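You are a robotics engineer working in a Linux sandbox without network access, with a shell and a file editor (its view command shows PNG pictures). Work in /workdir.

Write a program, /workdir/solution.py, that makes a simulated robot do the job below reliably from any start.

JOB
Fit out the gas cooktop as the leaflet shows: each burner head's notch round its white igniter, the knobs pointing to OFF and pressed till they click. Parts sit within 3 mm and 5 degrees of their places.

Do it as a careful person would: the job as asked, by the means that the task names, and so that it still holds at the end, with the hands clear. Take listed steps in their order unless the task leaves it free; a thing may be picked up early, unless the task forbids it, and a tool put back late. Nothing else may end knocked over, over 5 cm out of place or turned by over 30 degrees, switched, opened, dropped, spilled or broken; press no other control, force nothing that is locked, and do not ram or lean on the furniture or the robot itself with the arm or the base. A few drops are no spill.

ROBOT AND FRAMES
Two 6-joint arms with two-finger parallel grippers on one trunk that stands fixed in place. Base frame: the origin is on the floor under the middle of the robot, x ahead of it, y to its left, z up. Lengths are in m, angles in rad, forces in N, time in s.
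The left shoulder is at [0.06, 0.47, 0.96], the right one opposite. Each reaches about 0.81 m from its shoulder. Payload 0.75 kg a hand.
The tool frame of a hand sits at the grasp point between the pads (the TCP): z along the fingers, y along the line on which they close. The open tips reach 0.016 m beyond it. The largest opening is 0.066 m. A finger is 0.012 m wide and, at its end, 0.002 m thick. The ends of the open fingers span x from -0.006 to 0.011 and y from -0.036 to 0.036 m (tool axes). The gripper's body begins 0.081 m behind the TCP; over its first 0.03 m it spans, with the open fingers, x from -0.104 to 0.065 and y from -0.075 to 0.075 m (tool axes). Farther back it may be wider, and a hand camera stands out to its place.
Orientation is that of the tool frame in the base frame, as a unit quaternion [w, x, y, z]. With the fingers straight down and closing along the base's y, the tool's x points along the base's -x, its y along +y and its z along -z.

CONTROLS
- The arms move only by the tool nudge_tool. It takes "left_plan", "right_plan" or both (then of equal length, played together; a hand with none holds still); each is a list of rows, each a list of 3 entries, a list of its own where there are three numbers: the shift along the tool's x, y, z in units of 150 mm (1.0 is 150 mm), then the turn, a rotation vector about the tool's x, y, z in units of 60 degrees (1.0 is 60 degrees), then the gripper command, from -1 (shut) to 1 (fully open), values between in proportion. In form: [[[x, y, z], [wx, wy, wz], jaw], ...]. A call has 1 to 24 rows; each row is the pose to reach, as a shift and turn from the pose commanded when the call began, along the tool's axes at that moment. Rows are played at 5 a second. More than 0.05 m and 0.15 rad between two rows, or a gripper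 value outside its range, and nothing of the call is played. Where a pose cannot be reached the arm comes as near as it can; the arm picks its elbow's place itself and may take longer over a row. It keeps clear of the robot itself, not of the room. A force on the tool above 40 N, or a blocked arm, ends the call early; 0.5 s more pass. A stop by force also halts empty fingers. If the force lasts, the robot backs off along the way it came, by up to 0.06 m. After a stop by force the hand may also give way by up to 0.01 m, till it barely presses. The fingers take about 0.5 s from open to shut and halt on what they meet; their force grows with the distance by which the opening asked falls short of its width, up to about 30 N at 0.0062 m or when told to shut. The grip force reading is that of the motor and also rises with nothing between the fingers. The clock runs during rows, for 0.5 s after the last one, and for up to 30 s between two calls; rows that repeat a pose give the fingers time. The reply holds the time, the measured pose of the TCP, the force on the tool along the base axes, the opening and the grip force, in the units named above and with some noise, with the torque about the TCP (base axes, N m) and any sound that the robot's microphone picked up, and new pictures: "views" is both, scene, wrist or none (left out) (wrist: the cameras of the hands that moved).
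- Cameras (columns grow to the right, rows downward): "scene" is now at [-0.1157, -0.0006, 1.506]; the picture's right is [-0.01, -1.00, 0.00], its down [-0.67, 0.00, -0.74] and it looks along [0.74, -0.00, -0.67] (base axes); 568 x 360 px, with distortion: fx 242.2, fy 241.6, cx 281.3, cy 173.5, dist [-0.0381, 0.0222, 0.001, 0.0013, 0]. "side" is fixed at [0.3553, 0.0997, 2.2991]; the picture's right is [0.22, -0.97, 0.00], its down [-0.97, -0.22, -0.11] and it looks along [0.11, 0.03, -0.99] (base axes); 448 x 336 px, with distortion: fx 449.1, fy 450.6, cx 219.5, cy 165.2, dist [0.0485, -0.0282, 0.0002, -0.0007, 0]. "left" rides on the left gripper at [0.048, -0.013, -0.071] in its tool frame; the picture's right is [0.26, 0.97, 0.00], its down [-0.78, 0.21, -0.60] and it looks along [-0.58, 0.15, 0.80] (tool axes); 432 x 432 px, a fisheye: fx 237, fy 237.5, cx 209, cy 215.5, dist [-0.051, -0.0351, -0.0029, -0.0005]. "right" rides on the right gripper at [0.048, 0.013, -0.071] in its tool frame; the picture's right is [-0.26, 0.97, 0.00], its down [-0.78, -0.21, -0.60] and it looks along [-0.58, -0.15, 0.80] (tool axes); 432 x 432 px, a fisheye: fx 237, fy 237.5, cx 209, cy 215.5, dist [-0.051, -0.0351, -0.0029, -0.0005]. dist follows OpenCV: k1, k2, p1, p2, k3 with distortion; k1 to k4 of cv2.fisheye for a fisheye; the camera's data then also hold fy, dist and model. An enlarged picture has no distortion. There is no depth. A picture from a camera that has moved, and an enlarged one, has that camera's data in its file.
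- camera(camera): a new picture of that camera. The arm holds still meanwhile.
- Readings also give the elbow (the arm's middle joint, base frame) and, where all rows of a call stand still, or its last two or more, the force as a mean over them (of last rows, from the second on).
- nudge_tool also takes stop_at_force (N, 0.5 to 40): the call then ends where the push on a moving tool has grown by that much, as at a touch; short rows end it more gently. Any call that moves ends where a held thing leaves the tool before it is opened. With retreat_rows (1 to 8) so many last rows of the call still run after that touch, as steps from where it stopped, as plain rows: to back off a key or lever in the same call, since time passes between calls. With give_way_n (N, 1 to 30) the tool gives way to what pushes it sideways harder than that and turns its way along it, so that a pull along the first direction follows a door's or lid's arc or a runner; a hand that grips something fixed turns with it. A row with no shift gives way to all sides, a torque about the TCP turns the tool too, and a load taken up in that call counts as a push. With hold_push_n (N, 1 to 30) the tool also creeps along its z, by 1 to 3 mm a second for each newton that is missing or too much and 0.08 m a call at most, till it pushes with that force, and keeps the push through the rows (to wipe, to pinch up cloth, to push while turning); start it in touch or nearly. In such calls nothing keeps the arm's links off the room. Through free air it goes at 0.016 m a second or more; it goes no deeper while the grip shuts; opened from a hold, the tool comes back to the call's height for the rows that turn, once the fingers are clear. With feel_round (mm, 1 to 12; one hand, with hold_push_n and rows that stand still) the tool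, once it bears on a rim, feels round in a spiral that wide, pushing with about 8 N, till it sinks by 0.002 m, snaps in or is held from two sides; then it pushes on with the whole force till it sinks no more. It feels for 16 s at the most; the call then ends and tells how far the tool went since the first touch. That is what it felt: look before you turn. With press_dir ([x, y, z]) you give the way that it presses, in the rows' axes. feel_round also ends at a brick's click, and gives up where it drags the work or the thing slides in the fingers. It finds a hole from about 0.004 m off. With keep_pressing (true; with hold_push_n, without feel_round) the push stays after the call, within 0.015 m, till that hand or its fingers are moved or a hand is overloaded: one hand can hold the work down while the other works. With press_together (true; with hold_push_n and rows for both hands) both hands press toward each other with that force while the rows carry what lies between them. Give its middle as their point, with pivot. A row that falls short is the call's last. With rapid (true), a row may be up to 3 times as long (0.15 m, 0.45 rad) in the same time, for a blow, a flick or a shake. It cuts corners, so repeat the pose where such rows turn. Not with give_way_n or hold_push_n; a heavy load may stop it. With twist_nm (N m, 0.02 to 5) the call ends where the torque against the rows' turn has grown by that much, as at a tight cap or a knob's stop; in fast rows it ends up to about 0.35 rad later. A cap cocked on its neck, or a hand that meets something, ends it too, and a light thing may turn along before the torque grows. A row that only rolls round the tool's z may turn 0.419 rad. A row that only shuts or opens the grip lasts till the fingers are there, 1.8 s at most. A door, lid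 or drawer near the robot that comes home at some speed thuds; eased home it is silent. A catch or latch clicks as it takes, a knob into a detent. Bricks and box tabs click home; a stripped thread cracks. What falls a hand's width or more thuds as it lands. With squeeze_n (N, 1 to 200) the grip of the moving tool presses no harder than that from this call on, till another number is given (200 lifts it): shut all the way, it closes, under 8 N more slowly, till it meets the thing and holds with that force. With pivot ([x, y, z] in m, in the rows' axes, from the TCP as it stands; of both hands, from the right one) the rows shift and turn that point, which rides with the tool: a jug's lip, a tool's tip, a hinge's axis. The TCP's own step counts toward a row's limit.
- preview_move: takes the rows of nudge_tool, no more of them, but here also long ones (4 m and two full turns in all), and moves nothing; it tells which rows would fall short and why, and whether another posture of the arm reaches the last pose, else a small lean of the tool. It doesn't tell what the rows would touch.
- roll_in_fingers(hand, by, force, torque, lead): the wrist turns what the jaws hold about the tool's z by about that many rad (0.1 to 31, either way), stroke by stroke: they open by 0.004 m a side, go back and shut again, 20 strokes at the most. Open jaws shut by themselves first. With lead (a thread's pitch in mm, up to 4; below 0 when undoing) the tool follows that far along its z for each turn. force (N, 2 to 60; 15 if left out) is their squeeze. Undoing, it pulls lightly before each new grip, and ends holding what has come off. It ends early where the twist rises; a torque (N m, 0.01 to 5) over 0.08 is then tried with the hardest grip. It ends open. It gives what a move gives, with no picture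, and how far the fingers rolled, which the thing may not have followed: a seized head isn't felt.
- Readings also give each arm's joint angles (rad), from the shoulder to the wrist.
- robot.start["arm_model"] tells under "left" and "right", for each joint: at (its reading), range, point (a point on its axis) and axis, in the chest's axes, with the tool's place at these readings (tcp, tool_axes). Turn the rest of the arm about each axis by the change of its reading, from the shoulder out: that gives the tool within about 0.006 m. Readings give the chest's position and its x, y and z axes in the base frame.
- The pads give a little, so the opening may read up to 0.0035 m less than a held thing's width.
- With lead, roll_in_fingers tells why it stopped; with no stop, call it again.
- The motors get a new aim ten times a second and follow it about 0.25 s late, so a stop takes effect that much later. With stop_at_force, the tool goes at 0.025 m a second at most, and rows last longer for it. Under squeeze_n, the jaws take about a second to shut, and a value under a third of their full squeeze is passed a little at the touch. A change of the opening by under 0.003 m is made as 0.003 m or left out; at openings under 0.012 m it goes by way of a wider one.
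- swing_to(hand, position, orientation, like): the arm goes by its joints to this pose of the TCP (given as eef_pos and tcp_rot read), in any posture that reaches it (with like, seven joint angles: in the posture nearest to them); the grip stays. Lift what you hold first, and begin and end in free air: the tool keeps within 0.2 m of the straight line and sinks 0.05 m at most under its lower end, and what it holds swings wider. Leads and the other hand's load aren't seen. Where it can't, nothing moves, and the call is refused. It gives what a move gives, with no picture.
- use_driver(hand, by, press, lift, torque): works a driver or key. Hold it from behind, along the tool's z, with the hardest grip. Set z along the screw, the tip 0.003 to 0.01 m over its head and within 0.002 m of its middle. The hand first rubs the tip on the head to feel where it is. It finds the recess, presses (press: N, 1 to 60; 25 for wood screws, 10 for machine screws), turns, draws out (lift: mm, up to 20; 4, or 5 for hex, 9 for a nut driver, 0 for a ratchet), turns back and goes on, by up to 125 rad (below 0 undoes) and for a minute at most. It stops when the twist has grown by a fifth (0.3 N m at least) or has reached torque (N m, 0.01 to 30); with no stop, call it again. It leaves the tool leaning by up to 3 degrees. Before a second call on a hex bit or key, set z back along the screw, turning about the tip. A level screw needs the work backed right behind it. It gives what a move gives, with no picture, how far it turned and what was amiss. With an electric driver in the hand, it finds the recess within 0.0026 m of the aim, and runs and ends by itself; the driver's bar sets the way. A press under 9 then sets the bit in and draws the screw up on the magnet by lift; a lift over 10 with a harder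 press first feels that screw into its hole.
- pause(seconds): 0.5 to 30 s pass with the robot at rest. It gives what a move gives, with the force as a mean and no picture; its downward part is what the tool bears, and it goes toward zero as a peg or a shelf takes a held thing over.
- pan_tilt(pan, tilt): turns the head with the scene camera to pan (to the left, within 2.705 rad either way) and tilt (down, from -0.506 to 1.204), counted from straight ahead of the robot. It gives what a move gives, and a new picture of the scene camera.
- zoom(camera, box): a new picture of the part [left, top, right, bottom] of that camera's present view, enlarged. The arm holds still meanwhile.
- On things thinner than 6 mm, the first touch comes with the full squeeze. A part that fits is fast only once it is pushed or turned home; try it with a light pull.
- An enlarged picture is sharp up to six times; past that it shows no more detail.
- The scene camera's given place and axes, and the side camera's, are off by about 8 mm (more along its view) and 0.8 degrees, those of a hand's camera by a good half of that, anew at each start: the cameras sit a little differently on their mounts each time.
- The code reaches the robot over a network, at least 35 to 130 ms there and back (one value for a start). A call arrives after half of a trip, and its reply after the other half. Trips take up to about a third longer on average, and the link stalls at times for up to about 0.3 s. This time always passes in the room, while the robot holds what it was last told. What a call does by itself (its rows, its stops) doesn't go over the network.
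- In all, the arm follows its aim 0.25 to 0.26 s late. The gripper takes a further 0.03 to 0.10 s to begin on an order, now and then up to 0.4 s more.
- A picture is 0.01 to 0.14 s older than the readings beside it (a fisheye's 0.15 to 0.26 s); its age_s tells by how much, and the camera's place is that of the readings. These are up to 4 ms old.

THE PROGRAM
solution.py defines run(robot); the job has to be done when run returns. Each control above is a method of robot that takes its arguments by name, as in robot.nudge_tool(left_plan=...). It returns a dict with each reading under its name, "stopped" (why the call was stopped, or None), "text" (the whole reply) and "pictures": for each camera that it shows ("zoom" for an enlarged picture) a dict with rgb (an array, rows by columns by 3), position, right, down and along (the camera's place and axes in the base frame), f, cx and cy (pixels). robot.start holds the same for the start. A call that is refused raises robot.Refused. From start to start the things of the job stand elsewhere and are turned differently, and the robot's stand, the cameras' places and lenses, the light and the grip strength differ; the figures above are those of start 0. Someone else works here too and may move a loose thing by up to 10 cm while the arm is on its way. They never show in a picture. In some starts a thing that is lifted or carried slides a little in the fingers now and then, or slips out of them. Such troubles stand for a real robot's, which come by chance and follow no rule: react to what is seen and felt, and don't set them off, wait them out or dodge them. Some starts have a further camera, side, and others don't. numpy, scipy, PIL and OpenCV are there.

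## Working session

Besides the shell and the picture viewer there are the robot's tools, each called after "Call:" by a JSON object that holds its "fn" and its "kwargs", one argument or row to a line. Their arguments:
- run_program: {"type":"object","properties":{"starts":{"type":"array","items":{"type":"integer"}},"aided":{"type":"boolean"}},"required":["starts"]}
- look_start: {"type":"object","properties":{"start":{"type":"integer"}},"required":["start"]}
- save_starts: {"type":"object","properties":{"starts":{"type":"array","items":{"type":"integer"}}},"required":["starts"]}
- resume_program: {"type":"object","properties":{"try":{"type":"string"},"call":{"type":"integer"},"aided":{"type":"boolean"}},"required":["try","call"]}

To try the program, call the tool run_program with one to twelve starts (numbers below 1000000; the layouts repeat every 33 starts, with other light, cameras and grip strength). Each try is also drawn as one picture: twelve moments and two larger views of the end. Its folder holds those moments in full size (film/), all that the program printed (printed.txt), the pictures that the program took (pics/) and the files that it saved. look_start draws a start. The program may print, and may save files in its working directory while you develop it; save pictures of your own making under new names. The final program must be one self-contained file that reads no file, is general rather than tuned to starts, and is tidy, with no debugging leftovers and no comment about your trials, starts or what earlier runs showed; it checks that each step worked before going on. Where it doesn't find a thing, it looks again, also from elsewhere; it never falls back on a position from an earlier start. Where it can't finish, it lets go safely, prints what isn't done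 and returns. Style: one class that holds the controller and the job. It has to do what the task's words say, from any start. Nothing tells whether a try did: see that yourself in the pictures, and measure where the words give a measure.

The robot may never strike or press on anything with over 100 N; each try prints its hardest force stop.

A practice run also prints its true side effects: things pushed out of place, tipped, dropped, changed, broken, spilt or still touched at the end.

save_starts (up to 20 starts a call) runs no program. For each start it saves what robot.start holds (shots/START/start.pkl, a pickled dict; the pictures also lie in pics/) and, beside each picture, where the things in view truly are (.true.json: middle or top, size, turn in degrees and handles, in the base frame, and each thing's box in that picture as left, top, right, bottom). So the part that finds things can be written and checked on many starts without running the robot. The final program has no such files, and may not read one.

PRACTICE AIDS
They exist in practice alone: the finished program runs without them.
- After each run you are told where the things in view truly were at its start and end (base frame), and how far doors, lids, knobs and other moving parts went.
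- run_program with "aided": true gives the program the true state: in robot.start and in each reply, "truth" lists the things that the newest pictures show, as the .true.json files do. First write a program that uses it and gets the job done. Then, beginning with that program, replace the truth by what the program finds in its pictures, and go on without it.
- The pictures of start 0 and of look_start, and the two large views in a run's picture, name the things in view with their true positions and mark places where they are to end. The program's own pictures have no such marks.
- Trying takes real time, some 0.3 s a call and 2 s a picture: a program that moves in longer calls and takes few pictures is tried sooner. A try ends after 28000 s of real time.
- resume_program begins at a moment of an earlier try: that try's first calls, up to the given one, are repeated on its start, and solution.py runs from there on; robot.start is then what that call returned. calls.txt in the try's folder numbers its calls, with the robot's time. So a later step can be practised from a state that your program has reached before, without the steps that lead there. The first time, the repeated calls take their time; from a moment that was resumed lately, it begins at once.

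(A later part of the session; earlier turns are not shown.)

```bash
cd /workdir; cat src/g_handle.py
```

```text
    # ------------------------------------------------------------ handling

    def refresh(self, hand, part, wide):
        """Finds a loose part with the hand's camera and notes its pose; tells how far that has changed."""
        before, askew = part.pose, bool(self.held) or tilt_of(part.pose) > 1.5 * DEG
        fit = self.locate_part(self.hand_view(hand), part, before, wide, askew)
        if fit.support < SEEN:
            self.doubt(part)
            raise RuntimeError(f'the {part.shape.name} is not where it was')
        part.pose = fit.pose if askew else flat(*fit.pose[:3, 3], yaw_of(fit.pose))
        if not part.shape.period:
            part.pose = part.pose @ turn('z', yaw_of(inv(part.pose) @ before))
        return gap(part.pose, before)

    def grasp(self, move):
        """Shuts the fingers on the part; gives up before touching it if it lies otherwise than was planned for."""
        hand, part, shape = move.hand, move.part, move.part.shape
        tips = finger_tips(shape.opening)
        depth = shape.height - apply(move.hold, tips)[:, 2].min() + 0.008
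        if not self.held:
            self.park(HANDS[hand == 'left'])
        self.travel(hand, within_reach(hand, shift(z=depth + 0.03) @ part.pose @ move.hold), shape.opening)
        goal = min(self.goal_poses(part), key=lambda T: norm(gap(T, part.pose)))
        if norm(gap(goal, part.pose)[:3]) < 0.012 and shape is not KNOB:
            if self.inspect(hand, part, inv(self.hob) @ goal):
                return False
            move.hold = shift(z=0.002 * shape.name.endswith('cap')) @ move.hold
        change = self.refresh(hand, part, 0.012)
        if norm(change[:3]) > 0.009 or norm(change[3:]) > 8 * DEG:
            return False
        self.settle(hand, shift(z=depth) @ part.pose @ move.hold, tips, 0.002)
        self.refresh(hand, part, 0.0045)
        self.reviewed = False
        self.settle(hand, part.pose @ move.hold, tips, 0.0012, depth)
        self.shut_on(hand, shape.name, shape.width, shape.squeeze)
        return True

    def shut_on(self, hand, name, width, squeeze):
        self.set_jaw(hand, 0.0, squeeze_n=squeeze)
        if not -0.005 < self.opening(hand) - width < 0.004:
            raise RuntimeError(f'the fingers missed the {name}')

    def release(self, hand, opening):
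        self.set_jaw(hand, opening, squeeze_n=200)
        self.rise(hand, 0.035)
        self.set_jaw(hand, opening)

    def lift(self, move):
        """Takes up the grasped part, from where it lies or from the other hand."""
        hand, part, giver = move.hand, move.part, self.held
        grip = inv(self.tool(hand)) @ part.pose
        grip[1, 3] = inv(move.hold)[1, 3]
        if giver:
            self.set_jaw(giver.hand, part.shape.opening)
        self.held = Record(part=part, hand=hand, grip=grip, index=move.index)
        if giver:
            self.set_jaw(hand, 0.0)
            self.release(giver.hand, part.shape.opening)
            self.park(giver.hand)
        else:
            self.draw_out(hand, part)
            self.rise(hand, 0.02 + (part.shape.clear if part.pose[2, 3] > self.hob[2, 3] - 0.01 else 0))
        self.look_at_load()

    def draw_out(self, hand, part):
        """Draws a part that lies under the plate's edge or under a grate's bar into the open."""
        ways = grid(span(0.06, 0.004), span(0.06, 0.004))
        covered = self.clearance(self.height_map(0.004, part, False), shift(*ways.T) @ part.pose, part.shape.sole) < -0.03
        way = ways[np.argmin(norm(ways, axis=1) + covered)]
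        if norm(way) > 0.002:
            self.glide(hand, np.r_[way, 0.003])

    def hanging_grip(self):
        """The grip at its worst: a grate may swing down about the pads until its frame lies against the fingers."""
        if self.held.part.shape is not GRATE:
            return self.held.grip
        hold, pad = GRATE.holds[self.held.index], shift(0.003, 0, 0.011)
        return pad @ turn('y', 77 * DEG - np.arccos(-hold[2, 2])) @ inv(pad) @ inv(hold)

    def load_pose(self):
        return self.tool(self.held.hand) @ self.held.grip

    def look_at_load(self, with_hob=False):
        view = self.hand_view(self.held.hand)
        if self.locate_held(view).support < SEEN:
            raise RuntimeError(f'the {self.held.part.shape.name} does not show in the fingers')
        if with_hob:
            self.locate_hob(view)

    def carry(self, target):
        """Takes the held part, no higher than needed, round the shoulder to the target pose or above it."""
        hand, shape = self.held.hand, self.held.part.shape
        start, end = self.tool(hand), target @ inv(self.held.grip)
        heights, with_leaflet = self.height_map(0.012, leaflet=False), self.height_map(0.012)
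        points = np.vstack([apply(self.held.grip, shape.sole), *hand_points(shape.width),
                            apply(self.hanging_grip(), shape.sole) + 0.008 * end[2, :3]])
        share, steps = np.linspace(0, 1, 25), np.abs(np.arange(25)[:, None] - np.arange(25))
        polar = np.array([(azimuth_of(hand, T[:3, 3]), distance_of(hand, T[:3, 3])) for T in (start, end)])
        azimuth, distance = (polar[0] + (polar[1] - polar[0]) * share[:, None]).T
        turned = wrap(yaw_of(target) - yaw_of(self.load_pose()))
        options = []
        for angle, bow in grid([turned, turned - np.sign(turned) * 2 * np.pi], [0, 0.03, 0.07, -0.04]):
            path = turn('z', angle * (share - 1)) @ end
            out = distance - bow * np.sin(np.pi * share)
            path[:, :2, 3] = SHOULDER[hand][:2] + out[:, None] * np.c_[np.cos(azimuth), np.sin(azimuth)]
            needed = end[2, 3] + 0.012 - self.clearance(heights, path, points)
            needed[0], needed[-1] = start[2, 3], max(end[2, 3], needed[-1] * (shape is GRATE))
            path[:, 2, 3] = (needed - 0.008 * np.maximum(steps - 2, 0)).max(1)
            path = within_reach(hand, path)
            q, strain = inverse(hand, path), shoulder_strain(hand, path, path @ self.held.grip, shape.weight).max()
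            options.append(((np.abs(np.diff(q, axis=0)).max(1) ** 2).sum() + 5 * max(0, 0.05 - joint_room(q[1:-1]).min())
                            + 0.05 * (self.clearance(with_leaflet, path, points) < 0).sum() + 20 * max(0, strain - MAX_STRAIN)
                            + 5 * path[:, 2, 3].mean(), path))
        path = min(options, key=lambda option: option[0])[1]
        length = max(norm(np.diff(path[:, :3, 3], axis=0), axis=1).sum() / 0.025, abs(turned) / 0.12)
        path = path[np.unique(np.linspace(0, 24, int(length) + 2).round().astype(int))]
        self.play(hand, [path[0], *path, path[-1], path[-1]])

    def hover(self, target, height, tolerance):
        """Settles the held part so far above a pose."""
        shape, grip = self.held.part.shape, self.held.grip
        self.settle(self.held.hand, shift(z=height) @ target @ inv(grip), apply(grip, shape.pegs), tolerance)

    def lower(self, target, beyond):
        """Takes the held part straight down, so far past the height of the target pose."""
        return self.glide(self.held.hand, np.array([0, 0, target[2, 3] - self.load_pose()[2, 3] - beyond]), 0.004)

    def let_go(self):
        hand, part = self.held.hand, self.held.part
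        self.relax(hand)
        self.held, part.pose = None, self.load_pose()
        self.release(hand, part.shape.opening)

    def can_bring(self, target):
        """Whether the arm can put the part into that pose as it now sits in the fingers."""
        tool = target @ inv(self.held.grip)
        return joint_room(inverse(self.held.hand, tool)) > -0.06 and tool[2, 2] < -np.cos(60 * DEG)

    def lay_down(self, target):
        """If the part has swung by more than the arm can make up for, it is set on its low edge and rolled level."""
        hand, part, first = self.held.hand, self.held.part, target
        level = inv(part.shape.holds[self.held.index])
        if not self.can_bring(target):
            swung = target @ inv(level) @ self.held.grip
            feet = apply(swung, part.shape.bottom)
            low = feet[:, 2] < feet[:, 2].min() + 0.002
            first = shift(*(apply(target, part.shape.bottom) - feet)[low].mean(0)) @ swung
        self.carry(shift(z=0.025) @ first)
        if first is target:
            self.hover(target, 0.012, 0.002)
        self.lower(first, 0.001)
        if first is not target:
            self.glide(hand, gap(target @ inv(level), self.tool(hand))[:3])
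            self.held.grip = level
        self.let_go()
        part.pose = target

    def get_rid(self):
        """Lays the held part on a free spot nearby, or else on whatever is under it."""
        hand, part = self.held.hand, self.held.part
        if self.locate_held(self.hand_view(hand)).support < SEEN:
            self.held.grip = self.hanging_grip()
        self.rise(hand, 0.03)
        maps, part.pose = self.maps_without(part), self.load_pose()
        for margin in (0.03, 0.018, 0.009):
            poses = np.vstack(self.free_spots(part, self.height_map(margin), [hand]) or [np.zeros((0, 4, 4))])
            costs = self.rate(hand, part.shape, poses, maps, [self.held.index]).min(1)
            if np.isfinite(costs).any():
                return self.lay_down(poses[np.argmin(costs + 10 * norm(poses[:, :2, 3] - part.pose[:2, 3], axis=1))])
        self.glide(hand, np.array([0, 0, -self.clearance(maps[0], part.pose, part.shape.bottom)]), 0.004)
        return self.let_go()

    def put_down(self, move):
        self.lift(move)
        self.lay_down(move.target)

    def pass_over(self, move):
        """Holds a grate out to the left hand, which takes it by the opposite prong."""
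        self.lift(move)
        self.carry(move.target)
        self.set_jaw(move.hand, 0.0)
        self.look_at_load()
        move.part.pose = self.load_pose()

    def slide(self, move):
        """Slides a grate along the table."""
        hand, part = move.hand, move.part
        way, hold = gap(move.target, part.pose), inv(part.pose) @ self.target[hand]
        self.play(hand, [nudged(part.pose, way * share) @ hold for share in np.linspace(0, 1, 18)])
        self.relax(hand)
        there = self.tool(hand) @ inv(hold)
        part.pose = flat(*there[:2, 3], part.pose[2, 3], yaw_of(there))
        self.release(hand, part.shape.opening)
        self.refresh(hand, part, 0.012)

    def press_home(self, hand):
        """Presses down in short steps until the knob clicks."""
        return any(self.glide(hand, np.array([0, 0, -0.003])).get('heard') == 'snap' for _ in range(7))

    def height_over(self, goal):
        return self.load_pose()[2, 3] - (self.hob @ goal)[2, 3]

    def insert(self, goal, aside):
        """Lowers the held part into its pose on the cooktop; tells whether it went in."""
        hand, shape = self.held.hand, self.held.part.shape
        if not self.can_bring(self.hob @ goal):
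            raise RuntimeError(f'the {shape.name} has swung in the fingers')
        self.hover(self.hob @ goal, shape.clear + 0.01, 0.002)
        self.look_at_load(True)
        outward = self.target[hand][:3, 2] * [1, 1, 0]
        outward = outward / norm(outward) if shape is RING else -toward_shoulder(hand, self.target[hand][:3, 3])
        self.hover(shift(*outward * (aside - 0.003 * (shape is RING))) @ self.hob @ goal, shape.depth + 0.004, 0.0007)
        if shape is KNOB:
            self.lower(self.hob @ goal, 0.006 - shape.depth)
            if self.height_over(goal) > shape.depth - 0.002:
                return False
        reply = self.lower(self.hob @ goal, 0.001)
        if shape is RING:
            self.glide(hand, 0.005 * outward, 0.002)
        if shape is KNOB:
            return self.height_over(goal) < 0.008 and (reply.get('heard') == 'snap' or self.press_home(hand))
        if 0.0015 < self.height_over(goal) < 0.0065:
            self.glide(hand, np.array([0, 0, -0.003]))
        return self.height_over(goal) < max(0.6 * shape.depth, 0.0025)

    def seat(self, move):
        self.lift(move)
        hand, part, shape = move.hand, move.part, move.part.shape
        goal = inv(self.hob) @ move.target
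        self.carry(shift(z=shape.clear + 0.015) @ move.target)
        for attempt, aside in enumerate((0, -0.0015, 0.001, 0)):
            if attempt:
                self.relax(hand)
                self.rise(hand, shape.clear + 0.012)
                self.set_jaw(hand, 0.0)
            self.look_at_load(True)
            home = self.insert(goal, aside)
            if home:
                break
        if shape is KNOB and not home:
            raise RuntimeError('the knob does not go on its stem')
        self.let_go()
        if home:
            self.inspect(hand, part, goal)

    def inspect(self, hand, part, goal):
        """Notes where the hand's camera shows the part, and tells whether that is its pose on the cooktop.
        A head has some play, and its cap goes where the head is."""
        view = self.hand_view(hand)
        hob = self.locate_hob(view)
        fit = self.locate_part(view, part, hob @ goal, 0.009, True)
        if fit.support < SEEN:
            part.pose, part.last, part.fitted = None, self.pose_of(part), False
            raise RuntimeError(f'the {part.shape.name} does not show in its place')
        error = untwist(inv(hob @ goal) @ fit.pose)
        lifted = error[2] + part.shape.radius * norm(error[3:5])
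        part.fitted = norm(error[:2]) < 0.0028 and lifted < 0.003 and abs(error[5]) < 3.5 * DEG
        part.pose = goal if part.fitted else self.hob @ inv(hob) @ fit.pose
        for head, cap in zip(self.parts[2:4], self.parts[4:6]):
            if head is part and part.fitted:
                cap.place[:2, 3] = (inv(hob) @ fit.pose)[:2, 3]
        return part.fitted

    def review(self):
        """Inspects the uppermost part on each burner and stem anew; what has been knocked has to be done again."""
        known = [part for part in self.parts if part.pose is not None]
        spots = np.array([self.pose_of(part)[:2, 3] for part in known])
        for index, part in enumerate(known):
            if part.fitted and (norm(spots[index + 1:] - spots[index], axis=1) > 0.03).all():
                goal = part.pose
                hand = self.look_down((self.hob @ goal @ shift(z=part.shape.height))[:3, 3], 0.05)
                self.inspect(hand, part, goal)
        self.reviewed = True

    def carry_out(self, move):
        if np.isinf(move.cost):
            if not self.held:
                self.doubt(move.part)
                self.look_for(move.part)
            raise RuntimeError(f'the {move.part.shape.name} is out of reach')
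        if self.grasp(move):
            move.action(move)
            self.reviewed = self.next_part() is not None
```

```bash
cd /workdir; cat src/f_plan.py src/c_parts.py
```

```text
    # ------------------------------------------------------------ planning

    def goal_poses(self, part):
        """The poses in which a part is in its place."""
        return self.hob @ part.place @ turn('z', np.arange(0, 6.28, part.shape.period or 15 * DEG))

    def rate(self, hand, shape, poses, maps, wanted=slice(None), seating=False):
        """Cost of each hold on a part at each of the poses; infinite where the arm falls short or would touch."""
        tools = poses[:, None] @ shape.holds[wanted]
        q = inverse(hand, np.array([tools, shift(z=shape.clear + 0.02) @ tools]))
        room = joint_room(q).min(0)
        strain = shoulder_strain(hand, tools, poses[:, None], shape.weight)
        usable = (room > 0) & (strain < MAX_STRAIN) & (tools[..., 1, 3] - HAND * tools[..., 1, 2] > -0.47)
        fingers, body = hand_points(shape.opening)
        fingers = fingers[fingers[:, 2] < (0.01 if seating else 0.02)]
        tight = [self.clearance(heights, tools[usable], points) for heights, points in zip(maps, (fingers, body, fingers))]
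        cost = np.full(room.shape, np.inf)
        cost[usable] = (0.25 / (room[usable] + 0.06) + 0.6 * q[0][usable][:, 3] ** 2 + 0.05 * q[0][usable][:, 5] ** 2
                        + np.where((tight[0] > -0.0005) & (tight[1] > 0.008), 0, np.inf)
                        + 1.5 * (tight[2] < -0.0005) + 1.0 * (tight[1] < 0.02) + 40 * np.maximum(strain[usable] - 0.9, 0))
        full = np.full((len(poses), len(shape.holds)), np.inf)
        full[:, wanted] = cost + shape.effort[wanted] / 2
        return full

    def maps_without(self, part, more=(), care=1.0):
        """Height maps with the margins that the fingers need, that the gripper's body needs and that is welcome."""
        return [self.height_map(care * margin, part, more=more) - 0.003 * (1 - care) for margin in (0.003, 0.01, 0.009)]

    def free_spots(self, part, heights, hands, briefly=True):
        """Poses in which a part can be put down, in groups that differ only in their turn; those that the hands
        reach best come first. Briefly, it may also lie on the cooktop's plate."""
        shape, plate = part.shape, self.hob[2, 3]
        spots = grid(np.arange(0.26, 0.85, 0.01), np.arange(-0.4, 0.8, 0.01))
        spots = spots[np.argsort(np.max([np.abs(distance_of(hand, spots) - 0.42) for hand in hands], 0))]
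        feet, groups = circle(0.7 * shape.radius / MM, 0, count=12)[:, :2], []
        footprint = grid(span(0.082, 0.0164), span(0.082, 0.0164), [0.0]) if shape is GRATE else shape.sole
        for spot in np.vstack([part.pose[:2, 3], spots]):
            if len(groups) == 30:
                break
            if any(norm(spot - group[0, :2, 3]) < 0.018 for group in groups):
                continue
            raised = briefly and shape is not GRATE and (np.abs(apply(inv(self.hob), np.r_[spot, 0][None])[0, :2]) < [0.105, 0.2]).all()
            pose = flat(*spot, plate if raised else plate - PLATE * MM, yaw_of(part.pose))
            if raised or self.table.find_simplex(spot + feet).min() >= 0:
                poses = pose @ turn('z', np.arange(0, 360, 15) * DEG)
                poses = poses[self.clearance(heights, poses, footprint) > -0.001]
                groups += [poses] * (len(poses) > 0)
        return groups

    @staticmethod
    def cheapest(action, part, hand, shape, poses, costs):
        where, hold = np.unravel_index(np.argmin(costs), costs.shape)
        return Record(action=action, cost=costs[where, hold], part=part, hand=hand, index=hold, hold=shape.holds[hold],
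                      target=poses[where])

    def plan(self, part, keep_free=(), care=1.0):
        """The cheapest next move toward a part's place: right there, or to where it can be taken anew. With solids
        whose room is to be kept free, it is only set aside."""
        shape, goals, maps = part.shape, self.goal_poses(part), self.maps_without(part, care=care)
        take = {hand: self.rate(hand, shape, part.pose[None], maps)[0] for hand in HANDS}
        give = {hand: 1.5 * self.rate(hand, shape, goals, maps, seating=True) for hand in HANDS}
        if self.held:
            points = np.vstack(hand_points(shape.opening))
            apart = apply(part.pose @ shape.holds, points)[..., 1].min(1) - apply(self.tool('right'), points)[:, 1].max()
            return self.cheapest(self.seat, part, 'left', shape, goals,
                                 take['left'] + give['left'] + np.where(apart > 0.008, 0, np.inf))
        moves = [self.cheapest(self.seat, part, hand, shape, goals, take[hand] + give[hand]) for hand in HANDS]
        if shape is GRATE:
            moves += self.grate_detours(part, take, give, maps)
        elif keep_free:
            onward = give['left'].min(0) if np.isfinite(give['left']).any() else shape.effort
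            moves = moves[:1] + self.stopovers(part, take, {'left': onward}, self.maps_without(part, keep_free), False)
            moves[0].cost = np.inf
        elif min(move.cost for move in moves) > min(give[hand].min() for hand in HANDS) + 6 or tilt_of(part.pose) > 6 * DEG:
            for move in moves:
                move.cost += 20 * (tilt_of(part.pose) > 6 * DEG)
            moves += self.stopovers(part, take, {hand: give[hand].min(0) for hand in HANDS}, maps)
        move = min(moves, key=lambda move: move.cost)
        return self.plan(part, care=0.3) if np.isinf(move.cost) and care == 1 and not keep_free else move

    def stopovers(self, part, take, onward, maps, briefly=True):
        """Moves to free spots, given the cost of each hold where the part lies and at its place."""
        shape, moves = part.shape, []
        hands = {min(costs, key=lambda hand: costs[hand].min()) for costs in (take, onward)}
        for poses in self.free_spots(part, maps[2], hands, briefly):
            wanted = {hand: np.isfinite(np.minimum(take[hand], onward.get(hand, np.inf))) for hand in HANDS}
            there = {hand: self.rate(hand, shape, poses, maps, wanted[hand]) for hand in HANDS}
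            rest = np.min([(there[hand] + onward[hand]).min(1) for hand in onward], 0)[:, None]
            moves += [self.cheapest(self.put_down, part, hand, shape, poses, 0.6 * (take[hand] + there[hand]) + rest + 3)
                      for hand in HANDS]
        return moves

    def grate_detours(self, part, take, give, maps):
        """The right hand may pass a grate to the left one, and either may first slide it to where it can be lifted."""
        x, y, yaw = grid(np.arange(0.38, 0.53, 0.02), [-0.04, -0.02, 0.0, 0.02], np.arange(4) * np.pi / 2).T
        meetings = flat(x, y, self.hob[2, 3] + 0.055, yaw)
        toward_left = (meetings[:, None] @ GRATE.holds)[..., 1, 2]
        answer = (self.rate('left', GRATE, meetings, maps) + np.where(toward_left < -0.69, give['left'].min(0), np.inf)).min(1)
        answer += 3 * (self.clearance(maps[0], meetings, GRATE.sole) < 0.045)
        answer += sum(2 * (self.table.find_simplex(np.c_[x - inside, y]) < 0) for inside in (0, 0.02, 0.04))
        offer = self.rate('right', GRATE, meetings, maps) + np.where(toward_left > 0.69, 20 + answer[:, None], np.inf)
        moves = [self.cheapest(self.pass_over, part, 'right', GRATE, meetings, take['right'] + offer)]
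        if part.pose[2, 3] < self.hob[2, 3] - 0.03:
            for hand, onward in zip(HANDS, (give['left'].min(0), offer.min(0))):
                length, angle = grid(np.arange(0, 0.16, 0.015), span(40, 10) * DEG).T
                way = np.outer(toward_shoulder(hand, part.pose[:3, 3]), length)
                poses, halfway = (shift(*way * share) @ part.pose @ turn('z', angle * share) for share in (1, 0.5))
                touching = np.minimum(*(self.clearance(maps[0], T, GRATE.sole) for T in (poses, halfway))) < -0.001
                rest = (self.rate(hand, GRATE, poses, maps) + onward).min(1) + 10 * length + 4 * angle ** 2 + 20 * touching
                costs = self.rate(hand, FRAME_HANDLE, poses, maps) + self.rate(hand, FRAME_HANDLE, part.pose[None], maps)
                moves.append(self.cheapest(self.slide, part, hand, FRAME_HANDLE, poses, costs / 2 + rest[:, None] + 60))
        return moves

    def next_part(self):
        """The leaflet's first part that is not yet fitted; of a pair, the one whose place is nearer."""
        for pair in zip(self.parts[::2], self.parts[1::2]):
            left_over = [part for part in pair if not part.fitted]
            if left_over:
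                return min(left_over, key=lambda part: distance_of('left', (self.hob @ part.place)[:3, 3]))
        return None


# ---------------------------------------------------------------- the things, in mm
# The cooktop's origin is the middle of its plate; x points away from the knobs, y toward the large burner.
# A part's origin is the middle of its foot; x points along a head's notch and a knob's white line.

TABLE = 0.74
PLATE = 46
BURNERS = {'large': (28, 118), 'small': (28, -118)}
STEMS = ((-99.8, 45), (-99.8, -45))
LEG = 77.9
CORNERS = [(1, 1), (-1, 1), (-1, -1), (1, -1)]


def cooktop_shape():
    sockets = [tube(5.8, 9.2, 0, 3.9, x + a * LEG, y + b * LEG) for x, y in BURNERS.values() for a, b in CORNERS]
    black = sockets + [tube(0, 10.9, 0, 4.3, x, y) for x, y in STEMS]
    solids = black + [box(115, 210, -PLATE, -4), box(134.8, 229.6, -4, -1.4), box(131, 226, -1.4, 0)]
    solids += [tube(0, 3, 0, 21.5, x, y) for x, y in STEMS]
    edges = [black_edges(solid, 20) for solid in black]
    rim = [(134.8 * a, 229.6 * b, -1.4) for a, b in CORNERS]
    edges += [line(rim[i - 1], rim[i], 16) for i in range(4)]
    for (x, y), radius in zip(BURNERS.values(), (29.5, 24.5)):
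        solids += [tube(0, 34, 0, 4, x, y), tube(11.7, radius, 0, 15.5, x, y), tube(0, 2, 0, 28.5, x + 5 - radius, y)]
    return Record(name='cooktop', solids=solids, outlined=black, edges=np.vstack(edges))


def underside(solids, room):
    """Points all over the lower faces of the solids, with so much room under those that bear nothing."""
    points = []
    for is_box, x, y, a, b, low, _ in solids / np.r_[1, np.full(6, MM)]:
        low = max(low - room, 0)
        if is_box:
            points += [(x + i, y + j, low) for i, j in grid(span(a, min(a, 8)), span(b, min(b, 8)))]
        else:
            points += [p for r in np.linspace(b, a, int((b - a) / 8) + 1) for p in circle(r, low, x, y, 4 + int(r))[:, :3] / MM]
    return (np.array(points) - [0, 0, np.min(points, 0)[2]]) * MM


def part_shape(name, solids, edges, face, holds, **more):
    """Face: points on its top. Mark: the edges that tell its turn. Period: the turn after which it is the same,
    0 if round. Pegs: the points that have to meet their holes. Depth: how far they sink in. Clear: the height
    at which it passes over its place. Reach: how far from the shoulder that place may be."""
    shape = Record(name=name, solids=solids, outlined=solids, face=face[:, :3], mark=None, period=0.0, brass=False,
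                   pegs=np.zeros((1, 3)), radius=max(np.hypot(s[1], s[2]) + s[4] for s in solids),
                   height=max(s[6] for s in solids), holds=np.array([h[0] for h in holds]),
                   effort=np.array([h[1] for h in holds]), sole=underside(solids, 4), bottom=underside(solids, 0),
                   weight=0.0, reach=1.0, blur=0.002)
    vars(shape).update(more)
    shape.plain = np.vstack(edges)
    shape.edges = shape.plain if shape.mark is None else np.vstack([shape.plain, shape.mark])
    return shape


def pinch(point, orientation):
    """Tool pose that has the point between the pads, 5 mm from the tips."""
    return shift(*np.array(point) * MM) @ orientation @ shift(-0.003, 0, -0.011)


def disc_holds(lowest, avoid=()):
    """Holds across the diameter, with the tips no lower than that, each with a cost."""
    holds = []
    for azimuth in np.arange(0, 360, 15):
        if any(abs(wrap(azimuth + 90 - angle, 180)) < 25 for angle in avoid):
            continue
        for lean in np.array([-18, -9, 0, 9, 17, 24, 30, 35, 40, 45, 49]) * DEG:
            z = lowest + 5 * (np.cos(lean) + abs(np.sin(lean)))
            holds.append((pinch((0, 0, z), aim(azimuth * DEG, lean)), 6 * lean ** 2 + 3 * max(0, -lean)))
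    return holds


def ring_shape():
    solids = [tube(34.7, 56, 1.3, 3), tube(56.5, 59, 4, 8), tube(59, 61.5, 8, 12.6), tube(61.2, 64.2, 12.6, 14.2)]
    edges = [circle(64.2, z, count=64, shows=GLOSSY) for z in (12.6, 14.2)] + [circle(61.2, 14.2), circle(55.7, 3)]
    edges += [circle(34.7, z, shows=GLOSSY) for z in (1.3, 3)]
    holds = [(turn('z', azimuth * DEG) @ pinch((-60.3, 0, 10), aim(0, 27 * DEG, roll * DEG)), 0.0)
             for azimuth in np.arange(0, 360, 15) for roll in (-90, 90)]
    return part_shape('drip ring', solids, edges, circle(46, 3.5, count=12), holds, width=0.003, opening=0.022,
                      squeeze=30, depth=0.005, clear=0.028, reach=0.745)


def head_shape(size, radius):
    solids = [tube(14.4, radius, 17.3, 23.6), tube(0, radius, 10, 17.3), tube(0, 11, 0, 10)]
    edges = [circle(radius, 23.6), circle(14.4, 24), circle(14.4, 17.3), circle(7.8, 17.3, count=32),
             circle(radius, 17), circle(radius, 10, shows=GLOSSY)]
    notch = [(radius - 0.5, 4.1, 24), (radius - 8.2, 4.1, 24), (radius - 8.2, -4.1, 24), (radius - 0.5, -4.1, 24)]
    return part_shape(size + ' burner head', solids, edges, circle(19, 24, count=12), disc_holds(12.5, [0]),
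                      mark=np.vstack([line(a, b, 6) for a, b in zip(notch, notch[1:])]), period=2 * np.pi, brass=True,
                      pegs=np.array([(0, 0, 0), (radius - 5, 0, 10)]) * MM, width=2 * radius * MM,
                      opening=MAX_OPENING, squeeze=20, depth=0.0096, clear=0.013, reach=0.71)


def cap_shape(size, radius):
    solids = [tube(0, radius, 5.8, 12.6), tube(0, 13.5, 0, 5.8)]
    edges = [circle(radius, 5.8, count=64, shows=GLOSSY), circle(radius, 12.6, count=64)]
    return part_shape(size + ' burner cap', solids, edges, circle(radius - 6, 12, count=12), disc_holds(4.5),
                      width=2 * radius * MM, opening=MAX_OPENING, squeeze=14, depth=0.006, clear=0.007, height=0.014,
                      blur=0.025)


def grate_shape():
    frame = [box(82.2, 3.85, 37.4, 45.5, 0, side * LEG) for side in (1, -1)]
    frame += [box(3.85, 82.2, 37.4, 45.5, side * LEG, 0) for side in (1, -1)]
    prongs = [box(29.5, 3.07, 42.1, 51, side * 52.1, 0) for side in (1, -1)]
    prongs += [box(3.07, 29.5, 42.1, 51, 0, side * 52.1) for side in (1, -1)]
    legs = [tube(0, 4.17, 0, 37.4, a * LEG, b * LEG) for a, b in CORNERS]
    edges = [black_edges(bar, 14) for bar in frame] + [black_edges(bar, 8) for bar in prongs]
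    edges += [black_edges(leg, 8) for leg in legs] + [flanks(4.17, 0, 37.4, a * LEG, b * LEG) for a, b in CORNERS]
    face = np.array([(a * x, b * y, 44) for a, b in CORNERS for x, y in ((LEG, 40), (40, LEG), (50, 0), (0, 50))])
    holds = [(turn('z', quarter * np.pi / 2) @ pinch((-29, 0, 46), aim(0, lean * DEG)), (lean / 15 - 3) ** 2)
             for quarter in range(4) for lean in (9, 17, 24, 30, 35, 40, 45, 50)]
    return part_shape('grate', frame + prongs + legs, edges, face * MM, holds, period=np.pi / 2, radius=0.116,
                      pegs=np.array([(a * LEG, b * LEG, 0) for a, b in CORNERS]) * MM, width=0.006, opening=0.026,
                      squeeze=200, depth=0.0035, clear=0.004, weight=0.5, reach=0.66)


def handle_shape(holds, width, opening):
    """Holds by which something is drawn along without being lifted."""
    return Record(holds=np.array([h[0] for h in holds]), effort=np.array([h[1] for h in holds]), width=width,
                  opening=opening, clear=0.0, weight=0.0)


def bezel_shape():
    edges = [circle(23.45, 7.6), circle(11.5, 7.6)] + [circle(r, 0.2, count=20, shows=GLOSSY) for r in (11.5, 23.45)]
    return part_shape('bezel', [tube(11.5, 23.45, 0.2, 7.6)], edges, circle(17, 8, count=12), disc_holds(1.2),
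                      width=0.047, opening=0.062, squeeze=14, depth=0.005, clear=0.030, blur=0.006)


def knob_shape():
    edges = [circle(16.9, 23.4, shows=GLOSSY), circle(18, 0, shows=GLOSSY)]
    stripe = [(15, 1.75, 24.5), (1.7, 1.75, 24.5), (1.7, -1.75, 24.5), (15, -1.75, 24.5)]
    mark = np.vstack([line(a, b, count) for a, b, count in zip(stripe, stripe[1:], (10, 2, 10))])
    return part_shape('knob', [tube(0, 16.9, 0, 23.4), tube(0, 18, 0, 1)], edges, circle(10, 24, count=12),
                      disc_holds(9, [0]), mark=mark, period=2 * np.pi, width=0.035, opening=0.052, squeeze=200,
                      depth=0.0135, clear=0.018, height=0.025)


COOKTOP, RING, GRATE, BEZEL, KNOB = cooktop_shape(), ring_shape(), grate_shape(), bezel_shape(), knob_shape()
HEADS = {'large': head_shape('large', 29.7), 'small': head_shape('small', 24.7)}
CAPS = {'large': cap_shape('large', 30), 'small': cap_shape('small', 25)}
STEM_HANDLE, BURNER_HANDLE = handle_shape(disc_holds(9), 0.006, 0.026), handle_shape(disc_holds(6), 0.049, MAX_OPENING)
FRAME_HANDLE = handle_shape([(turn('z', quarter * np.pi / 2) @ pinch((-42, side * LEG, 42), aim(0, lean * DEG)), lean / 20)
                             for quarter in range(4) for side in (1, -1) for lean in (17, 30, 40, 47)], 0.008, 0.026)
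LEAFLET = [box(60, 250, -PLATE, top, front + 60, 15) for front, top in ((165, 5), (190, 60), (220, 130), (255, 220))]

# The leaflet's steps: the part, and its place as x, y, z and turn on the cooktop.
STEPS = ([(RING, (*BURNERS[size], 0, 0)) for size in BURNERS]
         + [(HEADS[size], (*BURNERS[size], 6, 180)) for size in BURNERS]
         + [(CAPS[size], (*BURNERS[size], 24, 0)) for size in BURNERS]
         + [(GRATE, (*BURNERS[size], 0, 0)) for size in BURNERS]
         + [(BEZEL, (*stem, 0, 0)) for stem in STEMS] + [(KNOB, (*stem, 8, 0)) for stem in STEMS])

# A finger, from the line on which the tips meet: its pointed end and its root, as convex hulls.
FINGER = [np.array([(8, 0, 16), (-2, 0, 16), (8, 1.6, 16), (-2, 1.6, 16), (17, 21.5, -28), (-25, 6, -50),
                    (10, 3, -35), (-20, 30, -50)]) * MM,
          np.array([(16, 3, -30), (16, 32, -30), (22, 3, -40), (22, 32, -40), (20, 3, -60), (20, 45, -60),
                    (-35, 6, -66), (-35, 45, -66)]) * MM]


def finger_tips(opening):
    return np.array([(0.003, side * opening / 2, 0.016) for side in (1, -1)])


def finger_points(opening):
    """Points all through the hulls of both fingers, in the tool frame."""
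    share = np.linspace(0, 1, 6)[:, None, None, None]
    filled = [(hull[:, None] * share + hull * (1 - share)).reshape(-1, 3) for hull in FINGER]
    return [(points + [0, opening / 2, 0]) * [1, side, 1] for points in filled for side in (1, -1)]


def finger_edges(opening):
    edges = []
    for side in (1, -1):
        y = opening / 2 / MM - 0.1
        back, tip, far = (8, side * (y + 1.6), 15.8), (8, side * y, 15.8), (-1.9, side * y, 15.8)
        outline = np.vstack([line((15.1, side * (y + 17.6), -20), back, 20), line(tip, far, 12),
                             line(far, (-21.6, side * (y + 5.5), -40), 20)])
        outline[:, 6] = side
        edges.append(outline)
    return np.vstack(edges)


def hand_points(opening):
    """Points on the outside of the fingers, and on the gripper's body with its camera."""
    fingers = [(x, side * (opening / 2 / MM + y), z) for side in (1, -1)
               for z, xs, ys in ((16, (-2, 3, 8), (0, 1.6)), (6, (-5, 10), (0, 6)), (-10, (-11, 13), (2, 13)),
                                 (-30, (-18, 18), (4, 30)), (-60, (-28, 22), (4, 45))) for x in xs for y in ys]
    body = [(x, y, z) for x in (-104, -60, -20, 20) for y in (-75, -40, 0, 40, 75) for z in (-81, -111)
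            if x > -100 or abs(y) < 50]
    body += [(x, y, z) for x, z in ((40, -64), (66, -78)) for y in (-30, -10, 10, 30)]
    return np.array(fingers) * MM, np.array(body) * MM
```

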